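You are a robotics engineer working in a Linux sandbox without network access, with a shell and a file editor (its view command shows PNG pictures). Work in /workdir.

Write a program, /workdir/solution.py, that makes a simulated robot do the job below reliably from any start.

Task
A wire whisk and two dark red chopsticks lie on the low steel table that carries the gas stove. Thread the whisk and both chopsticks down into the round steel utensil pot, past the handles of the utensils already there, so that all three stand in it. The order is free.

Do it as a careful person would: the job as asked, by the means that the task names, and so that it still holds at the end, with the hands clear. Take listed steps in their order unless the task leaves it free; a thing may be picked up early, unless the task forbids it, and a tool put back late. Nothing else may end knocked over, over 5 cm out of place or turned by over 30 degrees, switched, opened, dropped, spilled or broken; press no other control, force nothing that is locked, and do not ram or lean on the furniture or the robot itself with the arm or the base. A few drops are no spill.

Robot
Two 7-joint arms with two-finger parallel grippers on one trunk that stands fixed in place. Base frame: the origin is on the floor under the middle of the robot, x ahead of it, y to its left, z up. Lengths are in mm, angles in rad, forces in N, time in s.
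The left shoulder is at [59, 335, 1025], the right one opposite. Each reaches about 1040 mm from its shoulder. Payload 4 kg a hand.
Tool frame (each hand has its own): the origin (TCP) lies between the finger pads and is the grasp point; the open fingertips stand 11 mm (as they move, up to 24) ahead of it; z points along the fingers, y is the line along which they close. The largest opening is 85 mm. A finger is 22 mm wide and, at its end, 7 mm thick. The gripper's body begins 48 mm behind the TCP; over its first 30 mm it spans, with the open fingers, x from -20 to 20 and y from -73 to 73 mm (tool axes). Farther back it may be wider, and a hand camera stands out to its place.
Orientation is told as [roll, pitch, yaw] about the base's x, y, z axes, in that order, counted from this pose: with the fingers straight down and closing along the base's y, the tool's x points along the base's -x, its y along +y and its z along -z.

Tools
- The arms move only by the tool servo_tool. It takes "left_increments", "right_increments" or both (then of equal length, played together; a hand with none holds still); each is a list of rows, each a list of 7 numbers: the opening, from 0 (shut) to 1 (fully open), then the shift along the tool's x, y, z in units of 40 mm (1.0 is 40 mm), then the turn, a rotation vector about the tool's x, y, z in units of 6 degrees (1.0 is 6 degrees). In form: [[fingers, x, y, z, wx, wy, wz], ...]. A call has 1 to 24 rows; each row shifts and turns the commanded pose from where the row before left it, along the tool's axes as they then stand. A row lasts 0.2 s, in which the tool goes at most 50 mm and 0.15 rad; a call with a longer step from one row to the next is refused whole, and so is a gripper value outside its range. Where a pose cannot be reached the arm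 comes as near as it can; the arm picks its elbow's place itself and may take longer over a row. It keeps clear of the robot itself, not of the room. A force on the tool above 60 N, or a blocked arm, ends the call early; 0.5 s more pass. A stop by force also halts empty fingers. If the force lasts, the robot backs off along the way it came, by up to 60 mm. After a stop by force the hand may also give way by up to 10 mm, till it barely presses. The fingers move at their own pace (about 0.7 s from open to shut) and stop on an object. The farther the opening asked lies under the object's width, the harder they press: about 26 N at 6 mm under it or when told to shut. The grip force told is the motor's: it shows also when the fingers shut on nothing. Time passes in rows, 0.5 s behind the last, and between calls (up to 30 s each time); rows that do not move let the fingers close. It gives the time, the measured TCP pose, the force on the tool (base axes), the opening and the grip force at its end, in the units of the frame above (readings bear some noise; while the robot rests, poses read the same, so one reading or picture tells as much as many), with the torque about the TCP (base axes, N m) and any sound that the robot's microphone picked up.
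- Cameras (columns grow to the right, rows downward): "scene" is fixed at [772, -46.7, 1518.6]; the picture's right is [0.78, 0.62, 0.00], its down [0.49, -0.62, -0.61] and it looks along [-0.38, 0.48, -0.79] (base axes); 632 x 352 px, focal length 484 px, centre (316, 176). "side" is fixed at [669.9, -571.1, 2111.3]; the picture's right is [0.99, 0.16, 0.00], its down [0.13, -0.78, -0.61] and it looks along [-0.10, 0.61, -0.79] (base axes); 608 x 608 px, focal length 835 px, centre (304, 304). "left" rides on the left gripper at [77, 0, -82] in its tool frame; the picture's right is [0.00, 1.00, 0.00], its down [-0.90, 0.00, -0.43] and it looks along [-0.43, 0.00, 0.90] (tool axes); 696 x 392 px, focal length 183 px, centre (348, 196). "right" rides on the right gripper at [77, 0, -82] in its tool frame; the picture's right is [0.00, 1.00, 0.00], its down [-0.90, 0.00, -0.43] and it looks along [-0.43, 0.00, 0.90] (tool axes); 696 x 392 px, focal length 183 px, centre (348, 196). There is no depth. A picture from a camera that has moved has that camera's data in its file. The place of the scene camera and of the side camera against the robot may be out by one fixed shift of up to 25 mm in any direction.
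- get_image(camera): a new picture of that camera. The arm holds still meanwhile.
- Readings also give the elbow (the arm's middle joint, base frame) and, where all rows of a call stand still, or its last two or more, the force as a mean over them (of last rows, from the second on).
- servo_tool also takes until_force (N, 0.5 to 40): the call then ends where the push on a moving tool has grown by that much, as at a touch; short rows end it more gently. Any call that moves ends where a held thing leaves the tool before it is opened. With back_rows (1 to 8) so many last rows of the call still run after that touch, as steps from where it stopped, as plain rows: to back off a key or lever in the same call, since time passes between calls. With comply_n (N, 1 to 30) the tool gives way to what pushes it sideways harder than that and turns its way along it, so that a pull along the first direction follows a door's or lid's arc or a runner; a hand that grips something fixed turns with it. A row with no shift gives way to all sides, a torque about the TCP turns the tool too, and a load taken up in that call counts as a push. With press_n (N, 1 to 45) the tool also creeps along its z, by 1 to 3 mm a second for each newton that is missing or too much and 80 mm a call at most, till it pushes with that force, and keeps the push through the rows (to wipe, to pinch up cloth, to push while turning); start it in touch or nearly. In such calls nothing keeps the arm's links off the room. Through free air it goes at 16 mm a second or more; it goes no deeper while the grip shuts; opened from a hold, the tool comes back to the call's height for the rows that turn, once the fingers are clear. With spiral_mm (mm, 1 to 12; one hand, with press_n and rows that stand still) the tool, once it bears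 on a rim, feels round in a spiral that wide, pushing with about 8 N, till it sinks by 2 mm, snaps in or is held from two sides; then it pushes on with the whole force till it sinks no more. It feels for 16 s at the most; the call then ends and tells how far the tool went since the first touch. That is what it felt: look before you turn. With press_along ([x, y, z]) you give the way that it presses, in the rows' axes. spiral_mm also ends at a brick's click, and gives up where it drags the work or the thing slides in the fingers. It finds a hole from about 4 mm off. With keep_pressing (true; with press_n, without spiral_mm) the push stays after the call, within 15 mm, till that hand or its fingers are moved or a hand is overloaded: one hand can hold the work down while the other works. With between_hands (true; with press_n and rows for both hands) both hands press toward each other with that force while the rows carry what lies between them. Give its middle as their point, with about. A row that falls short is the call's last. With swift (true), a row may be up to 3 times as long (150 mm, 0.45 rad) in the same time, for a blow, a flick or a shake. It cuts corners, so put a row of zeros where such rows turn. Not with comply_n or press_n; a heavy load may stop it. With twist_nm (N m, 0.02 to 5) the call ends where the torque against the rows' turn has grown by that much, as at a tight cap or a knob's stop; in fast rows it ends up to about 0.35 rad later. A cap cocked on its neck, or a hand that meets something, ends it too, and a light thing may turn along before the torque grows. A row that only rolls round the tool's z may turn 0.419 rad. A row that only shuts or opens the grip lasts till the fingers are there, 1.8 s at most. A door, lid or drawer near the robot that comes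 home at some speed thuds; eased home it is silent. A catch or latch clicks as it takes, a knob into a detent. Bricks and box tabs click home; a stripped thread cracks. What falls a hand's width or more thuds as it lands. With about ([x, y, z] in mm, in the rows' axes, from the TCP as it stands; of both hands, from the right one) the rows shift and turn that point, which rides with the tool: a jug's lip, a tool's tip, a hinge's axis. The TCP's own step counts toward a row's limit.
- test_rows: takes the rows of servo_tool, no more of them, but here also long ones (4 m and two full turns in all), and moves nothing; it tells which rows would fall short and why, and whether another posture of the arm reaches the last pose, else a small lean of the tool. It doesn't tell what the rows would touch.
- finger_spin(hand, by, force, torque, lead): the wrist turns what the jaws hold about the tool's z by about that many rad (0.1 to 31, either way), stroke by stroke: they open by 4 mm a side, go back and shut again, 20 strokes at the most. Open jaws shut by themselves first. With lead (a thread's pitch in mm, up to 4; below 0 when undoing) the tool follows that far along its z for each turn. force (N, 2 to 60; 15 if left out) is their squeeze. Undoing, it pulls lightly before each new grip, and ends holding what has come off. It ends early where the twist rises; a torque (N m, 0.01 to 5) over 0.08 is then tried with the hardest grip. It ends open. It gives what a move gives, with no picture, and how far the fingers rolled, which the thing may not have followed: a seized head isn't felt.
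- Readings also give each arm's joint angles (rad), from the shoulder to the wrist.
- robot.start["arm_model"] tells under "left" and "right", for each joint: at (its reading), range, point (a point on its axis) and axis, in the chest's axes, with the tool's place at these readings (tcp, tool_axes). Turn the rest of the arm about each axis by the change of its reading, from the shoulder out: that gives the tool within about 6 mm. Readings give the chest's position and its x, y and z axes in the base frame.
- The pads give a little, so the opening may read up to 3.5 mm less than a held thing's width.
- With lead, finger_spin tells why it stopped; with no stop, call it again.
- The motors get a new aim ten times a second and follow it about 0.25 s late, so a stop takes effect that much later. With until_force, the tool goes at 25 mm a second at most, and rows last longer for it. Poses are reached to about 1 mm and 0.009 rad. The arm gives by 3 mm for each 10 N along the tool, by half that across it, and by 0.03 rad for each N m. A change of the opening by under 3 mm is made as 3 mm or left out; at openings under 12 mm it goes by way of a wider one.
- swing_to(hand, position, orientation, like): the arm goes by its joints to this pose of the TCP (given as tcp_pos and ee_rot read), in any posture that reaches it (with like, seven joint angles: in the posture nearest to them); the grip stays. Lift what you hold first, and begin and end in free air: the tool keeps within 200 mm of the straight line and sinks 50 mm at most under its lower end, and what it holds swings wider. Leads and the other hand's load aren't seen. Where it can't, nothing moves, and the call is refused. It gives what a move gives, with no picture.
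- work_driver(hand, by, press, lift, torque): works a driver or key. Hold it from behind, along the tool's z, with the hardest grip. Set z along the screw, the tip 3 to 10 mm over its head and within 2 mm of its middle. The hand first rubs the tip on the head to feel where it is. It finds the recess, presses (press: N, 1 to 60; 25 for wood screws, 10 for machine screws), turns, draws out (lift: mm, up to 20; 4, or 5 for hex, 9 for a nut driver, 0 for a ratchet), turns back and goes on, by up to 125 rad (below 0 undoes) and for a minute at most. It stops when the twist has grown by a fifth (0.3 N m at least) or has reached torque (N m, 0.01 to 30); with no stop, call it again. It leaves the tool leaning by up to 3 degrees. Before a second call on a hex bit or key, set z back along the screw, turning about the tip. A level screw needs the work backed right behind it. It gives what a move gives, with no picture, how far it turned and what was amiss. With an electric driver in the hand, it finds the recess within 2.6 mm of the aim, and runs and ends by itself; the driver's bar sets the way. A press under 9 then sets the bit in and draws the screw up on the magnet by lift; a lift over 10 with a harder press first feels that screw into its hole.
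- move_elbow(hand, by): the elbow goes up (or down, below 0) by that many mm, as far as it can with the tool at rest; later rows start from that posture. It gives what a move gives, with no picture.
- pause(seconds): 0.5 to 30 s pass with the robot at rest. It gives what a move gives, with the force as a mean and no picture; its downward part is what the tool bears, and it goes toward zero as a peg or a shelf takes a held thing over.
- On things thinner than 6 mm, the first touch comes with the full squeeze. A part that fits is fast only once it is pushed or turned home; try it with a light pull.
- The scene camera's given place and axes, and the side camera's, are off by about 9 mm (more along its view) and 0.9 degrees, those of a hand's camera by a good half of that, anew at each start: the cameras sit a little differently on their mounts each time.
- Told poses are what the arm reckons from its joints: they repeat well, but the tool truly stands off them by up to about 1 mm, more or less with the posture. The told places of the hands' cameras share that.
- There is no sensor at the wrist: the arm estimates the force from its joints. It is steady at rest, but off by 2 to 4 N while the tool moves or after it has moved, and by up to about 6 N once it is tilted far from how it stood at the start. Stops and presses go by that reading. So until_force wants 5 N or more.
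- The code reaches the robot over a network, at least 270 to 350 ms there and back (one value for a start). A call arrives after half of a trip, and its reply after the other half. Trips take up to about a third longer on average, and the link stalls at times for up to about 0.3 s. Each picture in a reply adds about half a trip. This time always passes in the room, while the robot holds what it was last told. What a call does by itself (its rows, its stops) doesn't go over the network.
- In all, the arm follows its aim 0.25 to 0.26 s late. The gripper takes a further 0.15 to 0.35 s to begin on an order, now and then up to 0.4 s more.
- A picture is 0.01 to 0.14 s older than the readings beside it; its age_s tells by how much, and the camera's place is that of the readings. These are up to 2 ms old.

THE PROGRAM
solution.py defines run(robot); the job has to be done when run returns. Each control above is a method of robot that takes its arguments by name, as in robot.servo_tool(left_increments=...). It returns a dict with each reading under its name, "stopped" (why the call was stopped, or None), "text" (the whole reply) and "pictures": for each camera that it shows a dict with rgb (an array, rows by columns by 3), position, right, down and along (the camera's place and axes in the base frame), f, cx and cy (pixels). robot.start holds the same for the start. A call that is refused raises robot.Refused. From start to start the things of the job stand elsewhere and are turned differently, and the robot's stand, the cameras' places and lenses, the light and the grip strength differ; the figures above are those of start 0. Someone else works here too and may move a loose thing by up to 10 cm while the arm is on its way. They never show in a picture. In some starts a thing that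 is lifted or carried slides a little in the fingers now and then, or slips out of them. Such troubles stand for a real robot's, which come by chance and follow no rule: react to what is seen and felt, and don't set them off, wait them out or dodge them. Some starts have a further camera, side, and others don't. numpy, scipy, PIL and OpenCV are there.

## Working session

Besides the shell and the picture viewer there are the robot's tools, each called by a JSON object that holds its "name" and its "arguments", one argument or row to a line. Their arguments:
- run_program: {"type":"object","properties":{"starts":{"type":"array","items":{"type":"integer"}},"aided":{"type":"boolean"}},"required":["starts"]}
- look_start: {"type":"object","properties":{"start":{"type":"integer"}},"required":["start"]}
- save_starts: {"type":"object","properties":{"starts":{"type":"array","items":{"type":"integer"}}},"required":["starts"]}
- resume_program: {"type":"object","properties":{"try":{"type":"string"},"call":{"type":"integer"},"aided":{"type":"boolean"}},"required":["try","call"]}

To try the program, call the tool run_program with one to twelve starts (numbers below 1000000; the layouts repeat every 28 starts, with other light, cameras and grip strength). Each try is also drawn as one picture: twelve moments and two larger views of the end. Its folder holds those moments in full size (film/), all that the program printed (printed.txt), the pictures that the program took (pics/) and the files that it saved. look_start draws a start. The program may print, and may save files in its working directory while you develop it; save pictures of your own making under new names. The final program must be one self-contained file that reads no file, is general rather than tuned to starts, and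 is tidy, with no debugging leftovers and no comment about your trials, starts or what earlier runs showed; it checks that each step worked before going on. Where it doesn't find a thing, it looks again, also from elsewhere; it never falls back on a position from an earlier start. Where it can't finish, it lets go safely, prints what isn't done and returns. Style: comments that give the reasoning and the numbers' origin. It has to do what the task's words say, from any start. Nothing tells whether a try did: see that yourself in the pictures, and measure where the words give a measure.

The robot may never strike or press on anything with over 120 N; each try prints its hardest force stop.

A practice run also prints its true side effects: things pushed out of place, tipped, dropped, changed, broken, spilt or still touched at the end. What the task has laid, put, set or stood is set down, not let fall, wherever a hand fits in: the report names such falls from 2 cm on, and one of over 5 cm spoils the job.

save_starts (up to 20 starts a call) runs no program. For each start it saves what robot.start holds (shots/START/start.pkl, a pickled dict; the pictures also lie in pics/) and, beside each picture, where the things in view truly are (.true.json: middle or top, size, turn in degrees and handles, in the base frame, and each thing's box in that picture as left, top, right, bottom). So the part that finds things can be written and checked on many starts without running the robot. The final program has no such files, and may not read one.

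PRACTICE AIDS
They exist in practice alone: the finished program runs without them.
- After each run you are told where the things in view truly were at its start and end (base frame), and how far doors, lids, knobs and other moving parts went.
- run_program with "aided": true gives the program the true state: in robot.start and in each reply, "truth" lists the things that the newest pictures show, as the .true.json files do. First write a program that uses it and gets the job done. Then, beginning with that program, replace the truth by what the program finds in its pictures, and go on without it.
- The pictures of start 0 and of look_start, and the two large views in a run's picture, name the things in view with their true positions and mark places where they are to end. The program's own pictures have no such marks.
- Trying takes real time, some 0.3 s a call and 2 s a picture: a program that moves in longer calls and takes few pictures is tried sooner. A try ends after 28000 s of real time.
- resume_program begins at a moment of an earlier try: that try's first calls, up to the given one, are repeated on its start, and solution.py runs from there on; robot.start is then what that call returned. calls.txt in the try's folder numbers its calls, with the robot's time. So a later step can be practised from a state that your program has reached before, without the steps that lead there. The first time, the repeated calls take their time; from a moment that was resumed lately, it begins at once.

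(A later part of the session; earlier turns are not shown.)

```bash
cd /workdir && cat src/m3_motion* src/m4_plan*
```

```text
# ---------------------------------------------------------------- moving

class Setback(Exception):
    """A step did not work; the hand is to be freed and the scene looked at anew."""


def other(hand):
    return HANDS[hand == "left"]


class Body:
    """The robot's controls, with the newest readings kept."""

    def __init__(self, robot):
        self.robot, self.reading = robot, robot.start
        self.arms = {hand: Arm(robot.start, hand) for hand in HANDS}
        self.opening = dict.fromkeys(HANDS, FULL_OPENING)       # as last ordered
        self.held = dict.fromkeys(HANDS)                        # an Item in the tool frame
        self.world = None
        self.hands = []         # those that reach the bay
        self.failed = []        # tool poses that led to a setback

    def tool(self, hand):
        rotation = Rotation.from_euler("xyz", self.reading[hand + "_ee_rot"]).as_matrix()
        return pose(rotation @ TOOL_DOWN, self.reading[hand + "_tcp_pos"])

    def joints(self, hand):
        return np.array(self.reading[hand + "_joint angles"])

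    def width(self, hand):
        return self.reading[hand + "_width"]

    def rows(self, hand, rows, **stops):
        """Plays rows; tells why they were stopped, if they were."""
        for first in range(0, len(rows), 24):
            self.reading = self.robot.servo_tool(**{hand + "_increments": rows[first:first + 24]}, **stops)
            if self.reading["stopped"]:
                return self.reading["stopped"]
        return None

    def fingers(self, hand, opening):
        """Five still rows cover the gripper's delay and its travel."""
        self.opening[hand] = opening
        self.rows(hand, [[opening / FULL_OPENING] + [0.0] * 6] * 5)

    def follow(self, hand, goals, step, **stops):
        """Straight moves from pose to pose, in rows of at most step mm and 0.07 rad."""
        rows = []
        for now, goal in zip([self.tool(hand), *goals], goals):
            shift = goal[:3, 3] - now[:3, 3]
            spin = Rotation.from_matrix(now[:3, :3].T @ goal[:3, :3]).as_rotvec()
            n = int(max(np.linalg.norm(shift) / step, np.linalg.norm(spin) / 0.07)) + 1
            for i in range(n):
                rotation = now[:3, :3] @ Rotation.from_rotvec(spin * i / n).as_matrix()
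                rows.append([self.opening[hand] / FULL_OPENING, *(rotation.T @ shift / n / 40).tolist(),
                             *(spin / n / np.radians(6)).tolist()])
        return self.rows(hand, rows, **stops)

    def line(self, hand, goal, step=25, **stops):
        return self.follow(hand, [goal], step, **stops)

    def feel(self, hand, goal, force, expected=0, step=5):
        """Goes toward a pose until something is touched; gives the way that was left.
        The force estimate wanders by up to 4 N, so a touch with more than the expected way
        left counts only if a second push gets no farther."""
        left = np.inf
        for _ in range(10):
            stopped = self.line(hand, goal, step, until_force=force)
            before, left = left, np.linalg.norm(goal[:3, 3] - self.tool(hand)[:3, 3])
            if not stopped or left <= expected or before - left < 2 or self.lost(hand):
                break
        return left

    def lost(self, hand):
        """Whether the fingers have shut on nothing: a chopstick reads 6 mm."""
        return self.held[hand] is not None and self.width(hand) < 2

    def tried(self, tools):
        """A cost for poses within 8 mm and about 8 degrees of one that led to a setback."""
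        return 4 * sum(abs((tools - failed) * [60, 60, 60, 1]).max((1, 2)) < 8 for failed in self.failed)

    def balls(self, hand):
        balls = hand_balls(self.width(hand))
        return balls if self.held[hand] is None else np.r_[balls, self.held[hand].balls()]

    def robot_rods(self, hand):
        """The trunk and the other arm, as rods."""
        joints = self.arms[other(hand)].forward(self.joints(other(hand)))[1][0]
        tool, shoulder = self.tool(other(hand)), self.arms[hand].shoulder
        foot = shoulder * [1, 1, 0] + [0, 0, 690]       # the beam that carries both arms
        return [(joints[1], joints[3], 60), (joints[3], joints[5], 55), (joints[5], tool[:3, 3], 50),
                (apply(tool, [30, 0, -150]), apply(tool, [30, 0, -50]), 80),
                (foot, foot * [1, -1, 1], 130), (foot, shoulder, 70), (foot * [1, -1, 1], joints[1], 70)]

    def gap(self, hand, q, balls, skip=(), alone=False):
        """Clearance of the arm and of what rides on its tool, for a stack of postures;
        alone leaves the rest of the robot out."""
        tools, joints, _ = self.arms[hand].forward(q)
        share = np.linspace(0, 0.8, 5)[:, None]
        forearm = joints[:, 3, None] * (1 - share) + joints[:, 5, None] * share
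        points = np.concatenate([apply(tools, balls[:, :3]), forearm], 1)
        parts = [self.world.distance(points, skip)]
        if not alone:
            parts += [rod_distance(points, *rod) - 30 for rod in self.robot_rods(hand)]
        return (np.min(parts, axis=0) - np.r_[balls[:, 3], [52] * 5]).min(1)

    def route(self, hand, goal, room):
        """Postures that lead to the goal posture with room mm to spare (less near the ends,
        if they are tight), or None. Two knots between the ends are optimised, from several
        guesses. What is carried is kept low over the bay, where it can be picked up again."""
        arm, start, balls = self.arms[hand], self.joints(hand), self.balls(hand)
        ends = np.array([start, goal])
        end_gaps, end_places = self.gap(hand, ends, balls), arm.forward(ends)[0][:, :3, 3]

        def postures(knots, count):
            knots = knots.reshape(-1, 2, 7)
            chain = np.concatenate([ends[None, :1].repeat(len(knots), 0), knots,
                                    ends[None, 1:].repeat(len(knots), 0)], 1)
            t = np.linspace(0, 3, count)
            return np.maximum(0, 1 - abs(t[:, None] - np.arange(4))) @ chain, chain

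        def shortfall(q):
            places = arm.forward(q)[0][:, :3, 3]
            away = np.linalg.norm(places[:, None] - end_places, axis=2)
            return np.minimum(room, (end_gaps + 0.15 * away).min(1)) - self.gap(hand, q, balls)

        def residuals(knots):
            q, chain = postures(knots, 31)
            n, q = len(q), q.reshape(-1, 7)
            parts = [np.maximum(shortfall(q), 0) / 4, np.diff(chain, axis=1) * [2, 2, 1.4, 1.4, .8, .8, .5]]
            if self.held[hand] is not None:
                middle = local(self.world.bay, apply(arm.forward(q)[0], [self.held[hand].middle])[:, 0])
                parts.append(np.maximum(box_distance(middle, (130, 80, 0), (450, 290, 280)), 0) / 150)
            return np.concatenate([part.reshape(n, -1) for part in parts], 1)

        def slopes(knots):
            values = residuals(knots + np.r_[np.zeros((1, 14)), 2e-3 * np.eye(14)])
            return (values[1:] - values[0]).T / 2e-3

        def clear(knots):
            return shortfall(postures(knots, 151)[0][0]).max() < 0.25 * room - 3

        straight = (start + np.outer([1 / 3, 2 / 3], goal - start)).ravel()
        if self.held[hand] is None and clear(straight):
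            return ends
        bounds = np.tile(arm.low + 0.05, 2), np.tile(arm.high - 0.05, 2)
        for spread in (0.0, 0.7, 1.0, 1.0, 1.5, 1.5, 2.0, 2.0):
            noise = RNG.normal(size=(40, 7)) * [.2, .25, .3, .35, .5, .4, .5]
            guesses = np.clip(straight + spread * np.tile(noise, 2), *bounds)[:40 if spread else 1]
            guess = guesses[np.argmin((residuals(guesses) ** 2).sum(1))]
            knots = optimize.least_squares(lambda k: residuals(k)[0], guess, slopes, bounds,
                                           max_nfev=25, ftol=0.005).x
            if clear(knots):
                return postures(knots, 4)[0][0]
        return None

    def travel(self, hand, goal):
        """Swings to a posture along a clear route, in hops of at most 0.7 rad a joint, over
        which the robot's own way between two postures stays close to the planned one."""
        for room in (25, 14):
            route = self.route(hand, goal, room)
            if route is not None:
                break
        else:
            raise Setback("no clear way for the %s arm" % hand)
        for a, b in zip(route, route[1:]):
            hops = int(abs(b - a).max() / 0.7) + 1
            for q in np.linspace(a, b, hops + 1)[1:]:
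                self.swing(hand, q)

    def swing(self, hand, q):
        """One hop. Where the robot refuses it, as it may with a straight wrist, the tool follows
        the same path in rows."""
        arm = self.arms[hand]
        tool = arm.forward(q)[0][0]
        try:
            self.reading = self.robot.swing_to(
                hand=hand, position=tool[:3, 3].tolist(), like=q.tolist(),
                orientation=Rotation.from_matrix(tool[:3, :3] @ TOOL_DOWN).as_euler("xyz").tolist())
            stopped = self.reading["stopped"]
        except self.robot.Refused:
            stopped = self.follow(hand, arm.forward(np.linspace(self.joints(hand), q, 6)[1:])[0], 20)
        if stopped or self.lost(hand):
            raise Setback("a swing ended early: %s" % (stopped or "the hand is empty"))

    def best_postures(self, hand, goals, balls, skip=(), near=None, alone=False, room=0):
        """For each pose of a stack, the most comfortable posture with room mm to spare, and its
        cost (infinite where there is none)."""
        arm, seeds = self.arms[hand], 16
        near = self.joints(hand) if near is None else near
        toward = goals[:, :3, 3].mean(0) - arm.shoulder
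        q = [0, 0.8, 0, 1.2, 0, 0.8, 0] + RNG.uniform(-1, 1, (len(goals), seeds, 7)) * [.8, .4, 1.1, .4, 2, .8, 3]
        q[..., 0] += np.arctan2(toward[1], toward[0]) * arm.axes[0, 2]
        q[:, 0] = near
        q, arrived = arm.inverse(np.repeat(goals, seeds, 0), q.reshape(-1, 7))
        cost = arm.strain(q) + 0.15 * np.linalg.norm(q - near, axis=1)
        cost[~arrived] = np.inf
        if arrived.any():
            gap = self.gap(hand, q[arrived], balls, skip, alone) - room
            cost[arrived] += np.where(gap > 0, np.maximum(15 - gap, 0) / 10, np.inf)
        best = cost.reshape(-1, seeds).argmin(1) + seeds * np.arange(len(goals))
        return q[best], cost[best]

    def go(self, hand, goals, penalties=0, room=0):
        """Travels to the best of some poses; an empty hand gets room to open there."""
        balls = hand_balls(FULL_OPENING) if self.held[hand] is None else self.balls(hand)
        q, cost = self.best_postures(hand, np.array(goals), balls, room=room)
        if not np.isfinite(cost.min()):
            raise Setback("out of the %s arm's reach" % hand)
        self.travel(hand, q[np.argmin(cost + penalties)])


# ---------------------------------------------------------------- choosing grips

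APPROACH = 90           # the straight way in and out along the fingers
OPENINGS = {"whisk": 62.0, "chopstick": 20.0}       # about 8 mm of room on either side
GRIP_ROOM = 4           # the least clearance of the hand at a grip: twice the error of the survey

# The utensils leave a gap 36 mm wide along the pot's near wall. The slots are in the pot's
# frame: the foot on the floor, and a lean of 10 degrees away from the hand and the utensils'
# heads, so that what is let go settles out of the way. Later slots are for when one is blocked.
SLOTS = {"whisk": [(-38, 10), (-40, 0), (-34, 19), (-36, 6)],
         "chopstick": [(-42, -17), (-46, -8), (-37, -24), (-40, -12)]}
SLOT_AXIS = turn(Z, 56) @ turn(Y, 10) @ Z
# A held item's lower end is known to about 10 mm only, so it passes the rim at these points,
# some 30 mm from the wall and the handles, and goes over to its slot inside the pot.
ENTRIES = {"whisk": (-10, 20), "chopstick": (-22, 2)}
# Rods round where an item's upper part comes to rest after it is let go.
STANDING = {"whisk": ((20, 45, 200), (38, 55, 255), 35), "chopstick": ((-22, 45, 150), (-8, 62, 200), 15)}


def grips(item, table):
    """Tool poses that take an item near the end that will be up, as (pose, the item in the tool
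    frame with its lower end first, cost). That end stays over the rim, so the hand can set the
    item down on the pot's floor. A tool pitched toward the lower end comes in from higher up."""
    if item.kind == "whisk":
        # On the neck, which wedges in the pads when it hangs. The ten wires lie 36 degrees
        # apart, and a roll of 18 degrees puts two on each pad: on one it would swivel.
        options = itertools.product([0], (200, 210), (-12, 0, 12, 24), (-18, 18, 0))
    else:
        options = itertools.product([0, 1], (208, 198, 190), (0, 10, 20, 30, 40), [0])
    width = OPENINGS[item.kind]
    for low, s, pitch, roll in options:
        down = item.along * (1 if low else -1)
        across = unit(np.cross(down, Z))
        z = turn(down, roll) @ turn(across, pitch) @ np.cross(down, across)
        rotation = axes(z, down)
        # The pad's edge that is farthest from the lower end lies at s; it reaches as deep
        # as the table allows, but no more than 12 mm past the axis.
        edge = item.at(item.length - s if low else s)
        tool = pose(rotation, edge - rotation @ [-PAD_HALF, 0, fingertip(width)])
        spare = apply(tool, pad_corners(width))[:, 2].min() - table - (2 if item.kind == "whisk" else 0.5)
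        tool = shifted(tool, z * min(spare / -z[2], 12))
        if item.kind == "whisk":
            cost = 2.0 * (roll == 0) + abs(pitch - 12) / 30
        else:
            # The flatter the pads' edge, the longer it bears on the stick.
            cost = abs(pitch - 10) / 15 + abs(s - 198) / 25
        in_hand = item.moved(np.linalg.inv(tool))
        yield tool, Item(item.kind, *in_hand.ends[::-1]) if low else in_hand, cost


def clear_grips(world, item, skip=()):
    """The grips that the hand fits in at and that lift the item freely, the best first."""
    found, skip = [], ("table", item, *skip)
    for tool, in_hand, cost in grips(item, world.table):
        way = along(tool, -APPROACH * tool[:3, 2])
        room = world.gap(way, hand_balls(OPENINGS[item.kind]), skip).min()
        rubbing = world.gap(way, in_hand.balls(), skip)
        if room >= GRIP_ROOM and rubbing.min() >= min(rubbing[0], 4) - 1:
            found.append((tool, in_hand, cost + max(14 - room, 0) / 4))
    return sorted(found, key=lambda grip: grip[2])


def descent(world, kind, slot):
    """The lower end's way from over the rim into a slot, as shifts from its last place."""
    foot = np.array([*slot, POT_FLOOR])
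    way = [(*ENTRIES[kind], POT_RIM + 30), (*ENTRIES[kind], POT_RIM - 20)]
    way += [foot + SLOT_AXIS * height for height in (115, 75, 45, 20, 0)]
    return (way - foot) @ world.pot[:3, :3].T


def settings(world, in_hand, slot):
    """Tool poses that stand a held item in a slot, from all sides that the hand fits in
    from, with their costs."""
    foot, up = apply(world.pot, [*slot, POT_FLOOR]), world.pot[:3, :3] @ SLOT_AXIS
    from_item = np.linalg.inv(pose(axes(in_hand.along, Z), in_hand.ends[0]))
    tools = np.array([pose(axes(up, world.pot[:3, :3] @ turn(Z, heading) @ X), foot) @ from_item
                      for heading in range(-60, 90, 10)])
    balls = hand_balls(OPENINGS[in_hand.kind])
    room = np.min([world.gap(shifted(tools, step), balls) for step in descent(world, in_hand.kind, slot)], 0)
    return tools[room > 0], np.maximum(20 - room[room > 0], 0) / 4


def plan_setting(body, hand, in_hand, slot, near):
    """The best (cost, posture over the pot, tool pose in the pot) for setting a held item in, or None."""
    tools, costs = settings(body.world, in_hand, slot)
    if not len(tools):
        return None
    arm = body.arms[hand]
    q, strain = body.best_postures(hand, tools, hand_balls(OPENINGS[in_hand.kind]), near=near, alone=True)
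    for step in descent(body.world, in_hand.kind, slot)[[4, 2, 0]]:
        q, arrived = arm.inverse(shifted(tools, step), q, steps=8)
        costs = np.where(arrived, costs, np.inf)
    costs = costs + strain + arm.strain(q)
    best = np.argmin(costs)
    return (costs[best], q[best], tools[best]) if np.isfinite(costs[best]) else None


def postures_before(body, hand, tools, width, skip):
    """For tool poses at the table: the postures at the start of the way in, and their costs."""
    arm = body.arms[hand]
    q, costs = body.best_postures(hand, tools, hand_balls(width), skip, alone=True)
    q, arrived = arm.inverse(shifted(tools, -APPROACH * tools[:, :3, 2]), q, steps=10)
    return q, np.where(arrived, costs + arm.strain(q) + body.tried(tools), np.inf)


def plan_pick(body, item, skip=()):
    """The best (hand, posture before the grip, index into grips) from which the item can
    also be set into the pot, or None."""
    found = clear_grips(body.world, item, skip)[:16]
    best = None
    for hand in body.hands if found else ():
        tools = np.array([grip[0] for grip in found])
        q, costs = postures_before(body, hand, tools, OPENINGS[item.kind], ("table", item, *skip))
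        costs = costs + [grip[2] for grip in found]
        for i in np.argsort(costs)[:5]:
            if np.isfinite(costs[i]):
                setting = plan_setting(body, hand, found[i][1], SLOTS[item.kind][0], q[i])
                if setting and (best is None or costs[i] + setting[0] < best[0]):
                    best = costs[i] + setting[0], hand, q[i], found[i][0], found[i][1]
    return best and best[1:]


def nudges(world, item):
    """Pushes from the side, as (point on the item, way of the push, the item afterward).
    An item rests on its two ends; pushed near one, it turns about the other."""
    if item.kind == "whisk":
        options = [(160, 10), (180, 10), (30, 237), (60, 237)]
    else:
        options = [(205, 0), (175, 0), (145, 0), (15, 220), (45, 220), (75, 220)]
    for (s, rest), side, length in itertools.product(options, (1, -1), (20, 35, 50, 65, 85)):
        point, pivot = item.at(s), item.at(rest)
        push = side * length * unit(np.cross(item.along, Z))
        angle = np.degrees(np.arctan(np.cross(point - pivot, push)[2] / (s - rest) ** 2))
        yield s, push, item.moved(upright(pivot, angle) @ pose(place=-pivot))


def pushing_tools(world, item, s, push):
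    """Poses of the shut hand beside an item, 7 mm off it and 2 mm over the table, that
    stay clear through the push, with their costs. Leaning the way it pushes, the hand
    gets in beside a wall."""
    ahead = unit(push)
    corners, tools, costs = pad_corners(0), [], []
    for lean, pitch, spin in itertools.product((5, 15, 25, 35), (-25, 0, 25), range(0, 360, 45)):
        z = turn(np.cross(ahead, Z), lean).T @ turn(ahead, pitch) @ -Z
        rotation = axes(z, ahead) @ turn(Z, spin)
        tips = corners @ rotation.T
        lowest = tips[np.argmin(tips[:, 2])]
        # The leaning finger overhangs its lowest corner up to the item's height.
        off = item.radius(s) + 7 + (item.at(s)[2] - world.table) * np.tan(np.radians(lean))
        place = item.at(s) - ahead * (off + ((tips - lowest) @ ahead).max())
        place[2] = world.table + 2
        tools.append(pose(rotation, place - lowest))
        costs.append(abs(lean - 15) / 20 + abs(pitch) / 25 + 1.5 * (spin % 90 > 0))
    tools, balls, skip = np.array(tools), hand_balls(0), ("table", item)
    room = np.min([world.gap(shifted(tools, push * share - back * tools[:, :3, 2]), balls, skip)
                   for share in (0, 0.6, 1.2) for back in (0, APPROACH / 2, APPROACH)], 0)
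    fits = room >= GRIP_ROOM
    return tools[fits], (costs + np.maximum(12 - room, 0) / 3)[fits]


def plan_nudge(body, item):
    """The best (hand, posture before it, tool pose, way) of a push that leaves the item where
    it can be taken, or None."""
    world, outcomes = body.world, []
    before = world.gap(pose()[None], item.balls(), ("table", item))[0]
    for s, push, after in nudges(world, item):
        room = world.gap(pose()[None], after.balls(), ("table", item))[0]
        found = room >= min(before, 4) - 1 and clear_grips(world, after, (item,))
        if found:
            outcomes.append((found[0][2] + np.linalg.norm(push) / 100, s, push, after))
    tried = 0
    for _, s, push, after in sorted(outcomes, key=lambda outcome: outcome[0]):
        tools, costs = pushing_tools(world, item, s, push)
        if not len(tools):
            continue
        keep = np.argsort(costs)[:24]
        options = []
        for hand in body.hands:
            q, strain = postures_before(body, hand, tools[keep], 0, ("table", item))
            i = np.argmin(strain + costs[keep])
            options.append((strain[i] + costs[keep][i], hand, q[i], tools[keep][i], push + 7 * unit(push)))
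        best = min(options, key=lambda option: option[0])
        if np.isfinite(best[0]) and plan_pick(body, after, (item,)):
            return best[1:]
        tried += 1
        if tried == 10:
            break
    return None
```

```bash
cd /workdir && cat src/m5a_view* src/m5b_room* src/m5c_items*
```

```text
# ---------------------------------------------------------------- pictures

def finger_mask(shape, width):
    """1 where a hand camera sees past its own fingers. Their outline was read from pictures,
    in px from the middle column, shut and open; it has 10 px to spare for the mount's error."""
    shut = np.array([(-5, 204), (32, 204), (52, 250), (115, 275), (260, 392), (-5, 392)])
    wide = np.array([(62, 222), (102, 222), (160, 285), (228, 295), (320, 392), (50, 392)])
    outline = shut + (wide - shut) * min(width / FULL_OPENING, 1)
    mask = np.ones(shape, np.float32)
    for side in (-1, 1):
        cv2.fillPoly(mask, [(outline * [side, 1] + [shape[1] / 2, 0]).astype(np.int32)], 0)
    mask[335:] = 0      # the palm
    return mask


class View:
    """A picture and where it was taken from; a hand's camera also has its tool's pose and opening."""

    def __init__(self, picture, tool=None, width=None):
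        self.rgb = np.asarray(picture["rgb"], np.uint8)
        self.told = pose(axes(picture["along"], np.array(picture["right"])), picture["position"])
        self.pose, self.tool = self.told, tool
        self.focal, self.centre = picture["f"], np.array([picture["cx"], picture["cy"]]) - 0.5
        shape = self.rgb.shape[:2]
        self.free = np.ones(shape, np.float32) if width is None else finger_mask(shape, width)
        # On the logarithm, an edge in the shade counts as much as one in the light.
        self.log = np.log(self.rgb.astype(np.float32) + 12)
        self.fields = {}

    def pixels(self, points):
        seen = local(self.pose, points)
        depth = np.where(seen[..., 2:] > 20, seen[..., 2:], np.nan)
        return np.nan_to_num(seen[..., :2] / depth * self.focal + self.centre, nan=-99)

    def sample(self, image, pixels):
        """An image's values between its pixels, zero outside it."""
        flat = pixels.reshape(-1, 2).astype(np.float32)
        block = np.r_[flat, np.zeros((-len(flat) % 1024, 2), np.float32)].reshape(-1, 1024, 2)
        values = cv2.remap(image, block, None, cv2.INTER_LINEAR)
        return values.reshape(-1, *image.shape[2:])[:len(flat)].reshape(pixels.shape[:-1] + image.shape[2:])

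    def sees(self, points):
        return self.sample(self.free, self.pixels(points)) > 0.99

    def without(self, solids):
        """A copy that leaves out what convex solids cover, each given by points on it."""
        cover = np.zeros(self.free.shape, np.uint8)
        for solid in solids:
            pixels = self.pixels(solid)
            pixels = pixels[(pixels != -99).all(1)].round().astype(np.int32)
            if len(pixels):
                cv2.fillConvexPoly(cover, cv2.convexHull(pixels), 1)
        view = copy.copy(self)
        view.free, view.fields = self.free * (cv2.dilate(cover, np.ones((5, 5))) == 0), {}
        return view

    def support(self, feature, points, directions, blur):
        """For each point, how clearly a feature runs through it in its direction (up to 1),
        and whether the view has the point at all."""
        if (feature, blur) not in self.fields:
            self.fields[feature, blur] = np.dstack(
                [cv2.GaussianBlur(feature(self.log), (0, 0), blur) * self.free[..., None], self.free])
        pixels = self.pixels(points)
        run = self.pixels(points + directions) - pixels
        angle = 2 * np.arctan2(run[..., 1], run[..., 0])
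        field = self.sample(self.fields[feature, blur], pixels)
        return field[..., 0] * np.cos(angle) + field[..., 1] * np.sin(angle), field[..., 2]


def edges(image):
    """Edges of a colour image as (cos, sin) of twice their direction, which makes dark-to-light
    and light-to-dark alike. The length tends to 1 for a step well over the grain."""
    smooth = cv2.GaussianBlur(image, (0, 0), 0.8)
    gx, gy = (cv2.Sobel(smooth, cv2.CV_32F, dx, 1 - dx, scale=1 / 8) for dx in (1, 0))
    field = np.dstack([(gy * gy - gx * gx).mean(2), (-2 * gx * gy).mean(2)])
    slope = np.sqrt((gx * gx + gy * gy).mean(2))[..., None]
    return field / (slope * (slope + 0.06) + 1e-6)


def red_lines(image):
    """Like edges, for thin red lines. The mix of the channels is zero on grey steel at any
    brightness and nearly so on wood; lacquer gives 0.6, and still 0.1 in a gleam."""
    red = cv2.GaussianBlur(image @ np.float32([1, -1.8, 0.8]), (0, 0), 1.8)
    xx, yy, xy = (cv2.Sobel(red, cv2.CV_32F, dx, 2 - dx, scale=1 / 4) for dx in (2, 0, 1))
    field = np.dstack([xx - yy, 2 * xy])
    return field / (np.linalg.norm(field, axis=2, keepdims=True) + 0.01)


class Pattern:
    """Where a feature shows on a shape: lines (from, to, weight) in the shape's own frame,
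    cut into points. A weight under zero marks where the feature must not show."""

    def __init__(self, feature, spacing, lines):
        points, directions, weights = [], [], []
        for a, b, weight in lines:
            span = np.subtract(b, a)
            n = int(np.linalg.norm(span) / spacing) + 1
            points += [a + span * (i + 0.5) / n for i in range(n)]
            directions += [unit(span)] * n
            weights += [weight] * n
        self.feature, self.points, self.directions = feature, np.array(points), np.array(directions)
        self.weights = np.array(weights) / np.maximum(weights, 0).sum()

    def score(self, views, frames, blur=1):
        """For a stack of poses, the mean support over the views that see each point."""
        points, directions = apply(frames, self.points), self.directions @ frames[:, :3, :3].transpose(0, 2, 1)
        total, count = np.sum([view.support(self.feature, points, directions, blur) for view in views], 0)
        return total / np.maximum(count, 1) @ self.weights

    def search(self, views, frame, low, high, cell, yaws):
        """Tries the shape on a frame's plane at all places from low to high and at all yaws;
        gives the best pose at each yaw and its score. The pictures are laid flat at a few
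        heights, so that each point of the pattern is one shifted copy of a flat picture."""
        reach = int(np.hypot(*self.points.T[:2]).max() / cell) + 1
        xs, ys = (np.arange(a - reach * cell, b + reach * cell, cell / 2) for a, b in zip(low, high))
        levels, fields = np.round(self.points[:, 2] / (4.5 * cell)), {}
        for level in set(levels):
            height = self.points[levels == level, 2].mean()
            grid = apply(frame, np.stack(np.broadcast_arrays(xs, ys[:, None], height), -1))
            total, count = 0, 0
            for view in views:
                seen = cv2.erode(view.sees(grid).astype(np.float32), np.ones((5, 5)))[..., None]
                total, count = total + self.feature(view.sample(view.log, view.pixels(grid))) * seen, count + seen
            field = cv2.GaussianBlur(total / np.maximum(count, 1), (0, 0), 1.5)[::2, ::2]
            fields[level] = field[..., 0] + 1j * field[..., 1]
        rows, columns = np.subtract(field.shape[:2], 2 * reach)
        frames, scores = [], []
        for yaw in yaws:
            cells = np.round(self.points @ turn(Z, yaw).T / cell).astype(int) + reach
            runs = self.directions @ turn(Z, yaw).T @ [1, -1j, 0]
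            score = sum(fields[level][j:j + rows, i:i + columns] * np.complex64(weight)
                        for (i, j, _), level, weight in zip(cells, levels, self.weights * runs ** 2)).real
            j, i = np.unravel_index(np.argmax(score), score.shape)
            frames.append(frame @ upright((xs[2 * (i + reach)], ys[2 * (j + reach)], 0), yaw))
            scores.append(score[j, i])
        return np.array(frames), np.array(scores)

    def fit(self, views, frame, spread, blurs=(2, 1, 0.6)):
        """The best pose near a frame, and its score. spread is the doubt in the frame's place (mm)
        and turn (degrees), along its own axes. Guesses are drawn in a cloud that follows the
        best of them and shrinks, while the pictures are sharpened."""
        mean, cloud = np.zeros(6), np.eye(6)
        for blur in np.repeat(blurs, 4):
            guesses = RNG.multivariate_normal(mean, cloud, 250)
            scores = self.score(views, frame @ small_moves(guesses * spread), blur)
            best = guesses[np.argsort(0.002 * (guesses ** 2).sum(1) - scores)[:25]]
            cloud = np.cov(best.T) + 0.15 * cloud
            mean = best.mean(0)
        frames = frame @ small_moves(mean[None] * spread)
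        return frames[0], self.score(views, frames)[0]


def small_moves(steps):
    """A stack of poses from shifts (mm) and rotation vectors (degrees)."""
    moves = np.tile(np.eye(4), (len(steps), 1, 1))
    moves[:, :3, 3], moves[:, :3, :3] = steps[:, :3], Rotation.from_rotvec(np.radians(steps[:, 3:])).as_matrix()
    return moves


# The open pads' edges in the tool frame, read from pictures: inner face, then the side that
# faces the camera.
PADS = Pattern(edges, 3, [(np.multiply(a, (1, side, 1)), np.multiply(b, (1, side, 1)), weight)
                          for side in (-1, 1) for a, b, weight in [
    ((-10.5, 42.6, -26.4), (-10.5, 42.6, 8), 1), ((-9.5, 42.6, 9), (9.5, 42.6, 9), 1),
    ((10.5, 44.4, -26.4), (10.5, 44.4, 9), 1), ((10.5, 49.4, -26.4), (10.5, 49.4, 9), 1),
    ((10.5, 43.6, 9), (10.5, 49.4, 9), 2), ((10.5, 43.6, -26.4), (10.5, 49.4, -26.4), 2)]])


def pads_in_camera(views):
    """The point between the open pads in the camera's frame, as seen and as told.
    In the median of the views only the fingers stay sharp."""
    still = copy.copy(views[0])
    still.log, still.free = np.median([view.log for view in views], 0), np.ones_like(still.free)
    still.pose, still.fields = np.linalg.inv(still.tool) @ still.told, {}
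    seen, _ = max((PADS.fit([still], pose(), (4, 4, 5, 0.4, 0.4, 0.4), (4, 2, 1, 0.6)) for _ in range(4)),
                  key=lambda fit: fit[1])
    middle = PADS.points.mean(0)
    return local(still.pose, apply(seen, middle)), local(still.pose, middle)


def mount_error(views):
    """How a hand camera really sits against its told place, as a pose in its own frame. The arm's
    poses are good to 1 mm, so the right mount is the one under which the open fingers show where
    they are, and the rays to features shared by two pictures meet."""
    sift, features = cv2.SIFT_create(contrastThreshold=0.015, enable_precise_upscale=True), []
    for view in views:
        spots, looks = sift.detectAndCompute(cv2.cvtColor(view.rgb, cv2.COLOR_RGB2GRAY), view.free.astype(np.uint8))
        if len(spots) > 10:
            rays = np.c_[(np.array([spot.pt for spot in spots]) - view.centre) / view.focal, np.ones(len(spots))]
            features.append((view, rays, np.sqrt(looks / (looks.sum(1, keepdims=True) + 1e-9))))
    pads_seen, pads_told = pads_in_camera(views)

    def mount(x):
        rotation = Rotation.from_rotvec(x * 0.01).as_matrix()       # x in usual errors
        return pose(rotation, pads_told - rotation @ pads_seen)

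    def misses(x, a, b, rays_a, rays_b):
        between = np.linalg.inv(a.told @ mount(x)) @ b.told @ mount(x)
        essential = np.cross(np.eye(3), unit(between[:3, 3])) @ between[:3, :3]
        line_a, line_b = rays_b @ essential.T, rays_a @ essential
        return a.focal * (rays_a * line_a).sum(1) / np.sqrt((line_a[:, :2] ** 2 + line_b[:, :2] ** 2).sum(1))

    x, pairs = np.zeros(3), []
    for (a, rays_a, looks_a), (b, rays_b, looks_b) in itertools.combinations(features, 2):
        found = [(m.queryIdx, m.trainIdx) for m, runner_up in cv2.BFMatcher().knnMatch(looks_a, looks_b, k=2)
                 if m.distance < 0.8 * runner_up.distance]
        if found and np.linalg.norm(a.told[:3, 3] - b.told[:3, 3]) > 30:
            rays = rays_a[[i for i, _ in found]], rays_b[[j for _, j in found]]
            near = abs(misses(x, a, b, *rays)) < 8
            pairs.append((a, b, rays[0][near], rays[1][near]))
    for scale in (2, 0.7, 0.3):         # px; gleams move between views and must not count
        x = optimize.least_squares(lambda x: np.concatenate([misses(x, *pair) for pair in pairs] + [0.3 * x]),
                                   x, loss="cauchy", f_scale=scale).x
    return mount(x)


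# ---------------------------------------------------------------- finding the furniture

TABLE_HEIGHT = 680      # over the floor; only the first, rough search relies on it

# Edges that show clearly in pictures, in each shape's own frame.
BAY = Pattern(edges, 40, [(a, b, 1) for a, b in [
    ((-30, -6, 117), (650, -6, 117)), ((0, -50, 116), (650, -50, 116)),     # worktop: side, seam
    ((-30, -5, 78), (600, -5, 78)), ((-32, -450, 117), (-32, -6, 117)),     # lower side, front
    ((-1, -450, 116), (-1, -6, 116)),                                       # front seam
    ((0, 3, 0), (650, 3, 0)), ((680, 3, 0), (680, 400, 0)),                 # table: side, back
    ((2, 3, 5), (2, 600, 5)), ((15, 3, 4), (15, 375, 4)),                   # lip
    ((55, 367, 149), (460, 367, 149)), ((40, 375, 38), (460, 375, 38)),     # stove: side
    ((51, 370, 154), (51, 800, 154)), ((462, 370, 154), (462, 500, 154))]])  # front, back
BLOCK_CORNERS = np.array([[(x, y, z) for x, z in BLOCK_OUTLINE] for y in (-BLOCK_HALF, BLOCK_HALF)])
BLOCK = Pattern(edges, 15, [(*BLOCK_CORNERS[:, i], 1) for i in range(3)]
                + [(*side[i:i + 2], 1) for side in BLOCK_CORNERS for i in range(3)])
RIM = np.array([turn(Z, angle) @ [POT_RADIUS - 2, 0, POT_RIM] for angle in range(0, 361, 10)])
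POT = Pattern(edges, 15, [(a, b, 1) for a, b in zip(RIM, RIM[1:])] + [(a, b, 0.5) for a, b, _ in HANDLES])


def rough_bay(views):
    """The bay's pose to about 30 mm, from all places and headings in front of the robot, or None."""
    frames, scores = BAY.search(views, pose(place=Z * TABLE_HEIGHT), (0, -1000), (1000, 700), 8,
                                np.arange(-90, 90, 1.5))
    return frames[np.argmax(scores)] if scores.max() > 0.17 else None


def find_in_bay(views, bay, pattern):
    """The pose of the block or the pot, and its score."""
    frames, _ = pattern.search(views, bay, (50, 40), (640, 340), 5, range(0, 360, 5))
    return pattern.fit(views, frames[np.argmax(pattern.score(views, frames, 2))], (4, 4, 0, 0, 0, 4))


def place_furniture(world, views):
    """Puts the bay, the block and the pot where the views show them; tells whether they do.
    A right fit scores 0.3 to 0.5."""
    frames, scores = BAY.search(views, world.bay, (-48, -48), (48, 48), 4, np.arange(-3, 3.1, 0.5))
    bay, score = BAY.fit(views, frames[np.argmax(scores)], (3, 3, 4, 0, 0, 0.4))
    (block, block_score), (pot, pot_score) = (find_in_bay(views, bay, shape) for shape in (BLOCK, POT))
    if min(score, block_score, pot_score) < 0.22:
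        return False
    world.bay, world.block, world.pot = bay, block, pot
    return True


def furniture_in_place(world, views):
    """Whether the pot and the block, which stand loose, still show where they were found.
    In views of the table they score over 0.4 there, and about 0.2 if they are 25 mm off."""
    return all(shape.fit(views, frame, (2, 2, 0, 0, 0, 1), (1, 0.6))[1] > 0.33
               for shape, frame in ((POT, world.pot), (BLOCK, world.block)))


# ---------------------------------------------------------------- finding the items

MODELS = {kind: Item.lying(kind, np.zeros(2), 0, 0) for kind in PROFILES}      # in a frame on the table


def lengthwise(item, stations, share, beside, weight):
    """Lines along an item, at a share of its radius plus some mm to the side (along y)."""
    points = item.at(stations) + np.outer(item.radius(stations) * share + beside, Y)
    return [(a, b, weight) for a, b in zip(points, points[1:])]


def chopstick_lines(offsets, beyond):
    """Lines that run along a chopstick and, unlike the table's edges, not beyond its ends."""
    return [line for stations, weight in (([1, 219], 1), ([-beyond, -1], -1), ([221, 220 + beyond], -1))
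            for beside in offsets for line in lengthwise(MODELS["chopstick"], stations, 0, beside, weight)]


def whisk_lines():
    """The whisk is filled with edges that run along it, its handle's gleams and its wires,
    and has bare table round it. Its two ends and the ferrule give edges across."""
    item, handle, wires = MODELS["whisk"], [16, 116], [140, 176, 216, 237, 262, 280]
    lines = [(item.at(s) - Y * item.radius(s), item.at(s) + Y * item.radius(s), 2) for s in (13, 120, 129, 284)]
    for side in (-1, 1):
        lines += lengthwise(item, handle, side * 0.9, 0, 1) + lengthwise(item, handle, side * 0.3, 0, 0.5)
        lines += lengthwise(item, wires, side * 0.9, 0, 1) + lengthwise(item, wires, side * 0.4, 0, 0.5)
        lines += lengthwise(item, handle, side, side * 12, -0.7) + lengthwise(item, wires, side, side * 7, -1)
        lines += lengthwise(item, [-12, 8], 0, side * 7, -1) + lengthwise(item, [292, 310], 0, side * 10, -1)
    return lines


LYING = {"whisk": Pattern(edges, 8, whisk_lines()), "chopstick": Pattern(red_lines, 4, chopstick_lines([0], 45))}
CLOSE_BY = dict(LYING, chopstick=Pattern(red_lines, 4, chopstick_lines([0], 10)))
CHOPSTICK_SIDES = Pattern(edges, 4, chopstick_lines([-2.7, 2.7], 10))
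# Bare table scores up to 0.16 with either pattern, the whisk 0.24 or more, a chopstick 0.32.
LEAST_SCORE = {"whisk": 0.185, "chopstick": 0.22}


def box_points(low, high):
    return np.stack(np.meshgrid(*np.linspace(low, high, 12).T), -1).reshape(-1, 3)


def ball_points(balls):
    return np.concatenate([balls[:, :3] + way * balls[:, 3:] for way in np.r_[np.eye(3), -np.eye(3)]])


def furniture_solids(world):
    """What borders on the bay's bare table, and the slit at its side."""
    window = (-100, -250, 0), (700, 600, 200)
    boxes = [(low, high) for low, high in np.clip(FURNITURE, *window) if (low < high).all()]
    return [apply(world.bay, box_points(*box)) for box in boxes + [((0, -20, 0), (680, 5, 0))]]


def bay_solids(world):
    """The block, the pot, and the space over the pot that things standing in it may take."""
    in_pot = [np.r_[RIM, RIM * [1, 1, 0]], np.r_[RIM, RIM * [1.7, 1.7, 2]]]
    in_pot += [ball_points(np.array([(*a, radius), (*b, radius)])) for a, b, radius in HANDLES + HEADS]
    return [apply(world.block, BLOCK_CORNERS.reshape(-1, 3))] + [apply(world.pot, solid) for solid in in_pot]


def find_lying(world, views):
    """The chopsticks and the whisk that lie in the bay. What is found is blanked out, so that it
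    is not found twice; for the whisk, which is mere edges, so is all furniture."""
    def find(kind, cell, yaws):
        frames, scores = LYING[kind].search(views, world.bay, (0, 5), (620, 375), cell, yaws)
        return LYING[kind].fit(views, frames[np.argmax(scores)], (5, 2, 0, 0, 0, 1.5))

    items, views = [], [view.without(bay_solids(world)) for view in views]
    for _ in range(WANTED["chopstick"]):
        frame, score = find("chopstick", 3, np.arange(0, 180, 1.5))
        if score < LEAST_SCORE["chopstick"]:
            break
        # The red fades toward the thin end; the sides' edges tell the ends better.
        frame, _ = CHOPSTICK_SIDES.fit(views, frame, (8, 0.5, 0, 0, 0, 0.2), (1, 0.6))
        items.append(MODELS["chopstick"].moved(frame))
        views = [view.without([ball_points(items[-1].balls() + [0, 0, 0, 1])]) for view in views]
    views = [view.without(furniture_solids(world)) for view in views]
    frame, score = find("whisk", 4, np.arange(0, 360, 4))
    return items + [MODELS["whisk"].moved(frame)] * int(score >= LEAST_SCORE["whisk"])


def lying_shift(world, view, item):
    """The small move from where an item was found to where a close view shows it, or None if
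    it no longer lies there. One view tells the place along the item less well than the
    survey did, so that is only checked."""
    view, pattern = view.without(bay_solids(world)), CLOSE_BY[item.kind]
    found = pose(axes(Z, item.along), [*item.middle[:2], world.table])
    seen, _ = pattern.fit([view], found, (5, 4, 0, 0, 0, 2.5) if item.kind == "whisk" else (0, 3, 0, 0, 0, 1.5))
    seen = seen @ pose(place=-local(found, seen[:3, 3])[0] * X)
    slides = np.arange(-100, 101, 4)
    frames = seen @ small_moves(np.outer(slides, np.eye(6)[0]))
    shares = view.sees(apply(frames, pattern.points[pattern.weights > 0])).mean(1)
    if shares[slides == 0] < 0.25:      # too little of it shows to tell
        return pose()
    merits = pattern.score([view], frames) - LEAST_SCORE[item.kind] * shares - abs(slides) / 5000
    shift = seen @ np.linalg.inv(found)
    strayed = np.linalg.norm(apply(shift, item.ends) - item.ends, axis=1).max()
    return shift if merits.max() > 0 and abs(slides[np.argmax(merits)]) < 18 and strayed < 18 else None


def held_item(view, tool, item):
    """A held item as a view from the side shows it, and the fit's score. The pads keep it in
    their plane; in that it may have slid along itself, and swivelled about the grip."""
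    def frame_on(thing, across):
        return pose(axes(np.cross(thing.along, across), thing.along), thing.at(grip))

    grip = (apply(tool, Z * 15) - item.ends[0]) @ item.along
    pivot, pattern = frame_on(item, tool[:3, 1]), CLOSE_BY[item.kind]
    # The pattern of the lying item serves, rolled so that it faces the camera.
    placed = (np.linalg.inv(pivot) @ frame_on(item, np.cross(view.pose[:3, 3] - item.middle, item.along))
              @ np.linalg.inv(frame_on(MODELS[item.kind], Y)))
    steps, ranges = np.zeros(6), (range(-30, 31, 5), (-5, 0, 5), np.arange(-70, 71, 1.5))
    for blur in (1.5, 0.8):
        grid = steps + [(slide, 0, shift, 0, swivel, 0) for slide, shift, swivel in itertools.product(*ranges)]
        scores = pattern.score([view], pivot @ small_moves(grid) @ placed, blur)
        steps = grid[np.argmax(scores - np.abs(grid) @ [0.001, 0, 0.002, 0, 0.0005, 0])]
        ranges = (range(-6, 7), range(-4, 5), np.arange(-2, 2.1, 0.4))
    return item.moved(pivot @ small_moves(steps[None])[0] @ np.linalg.inv(pivot)), scores.max()
```

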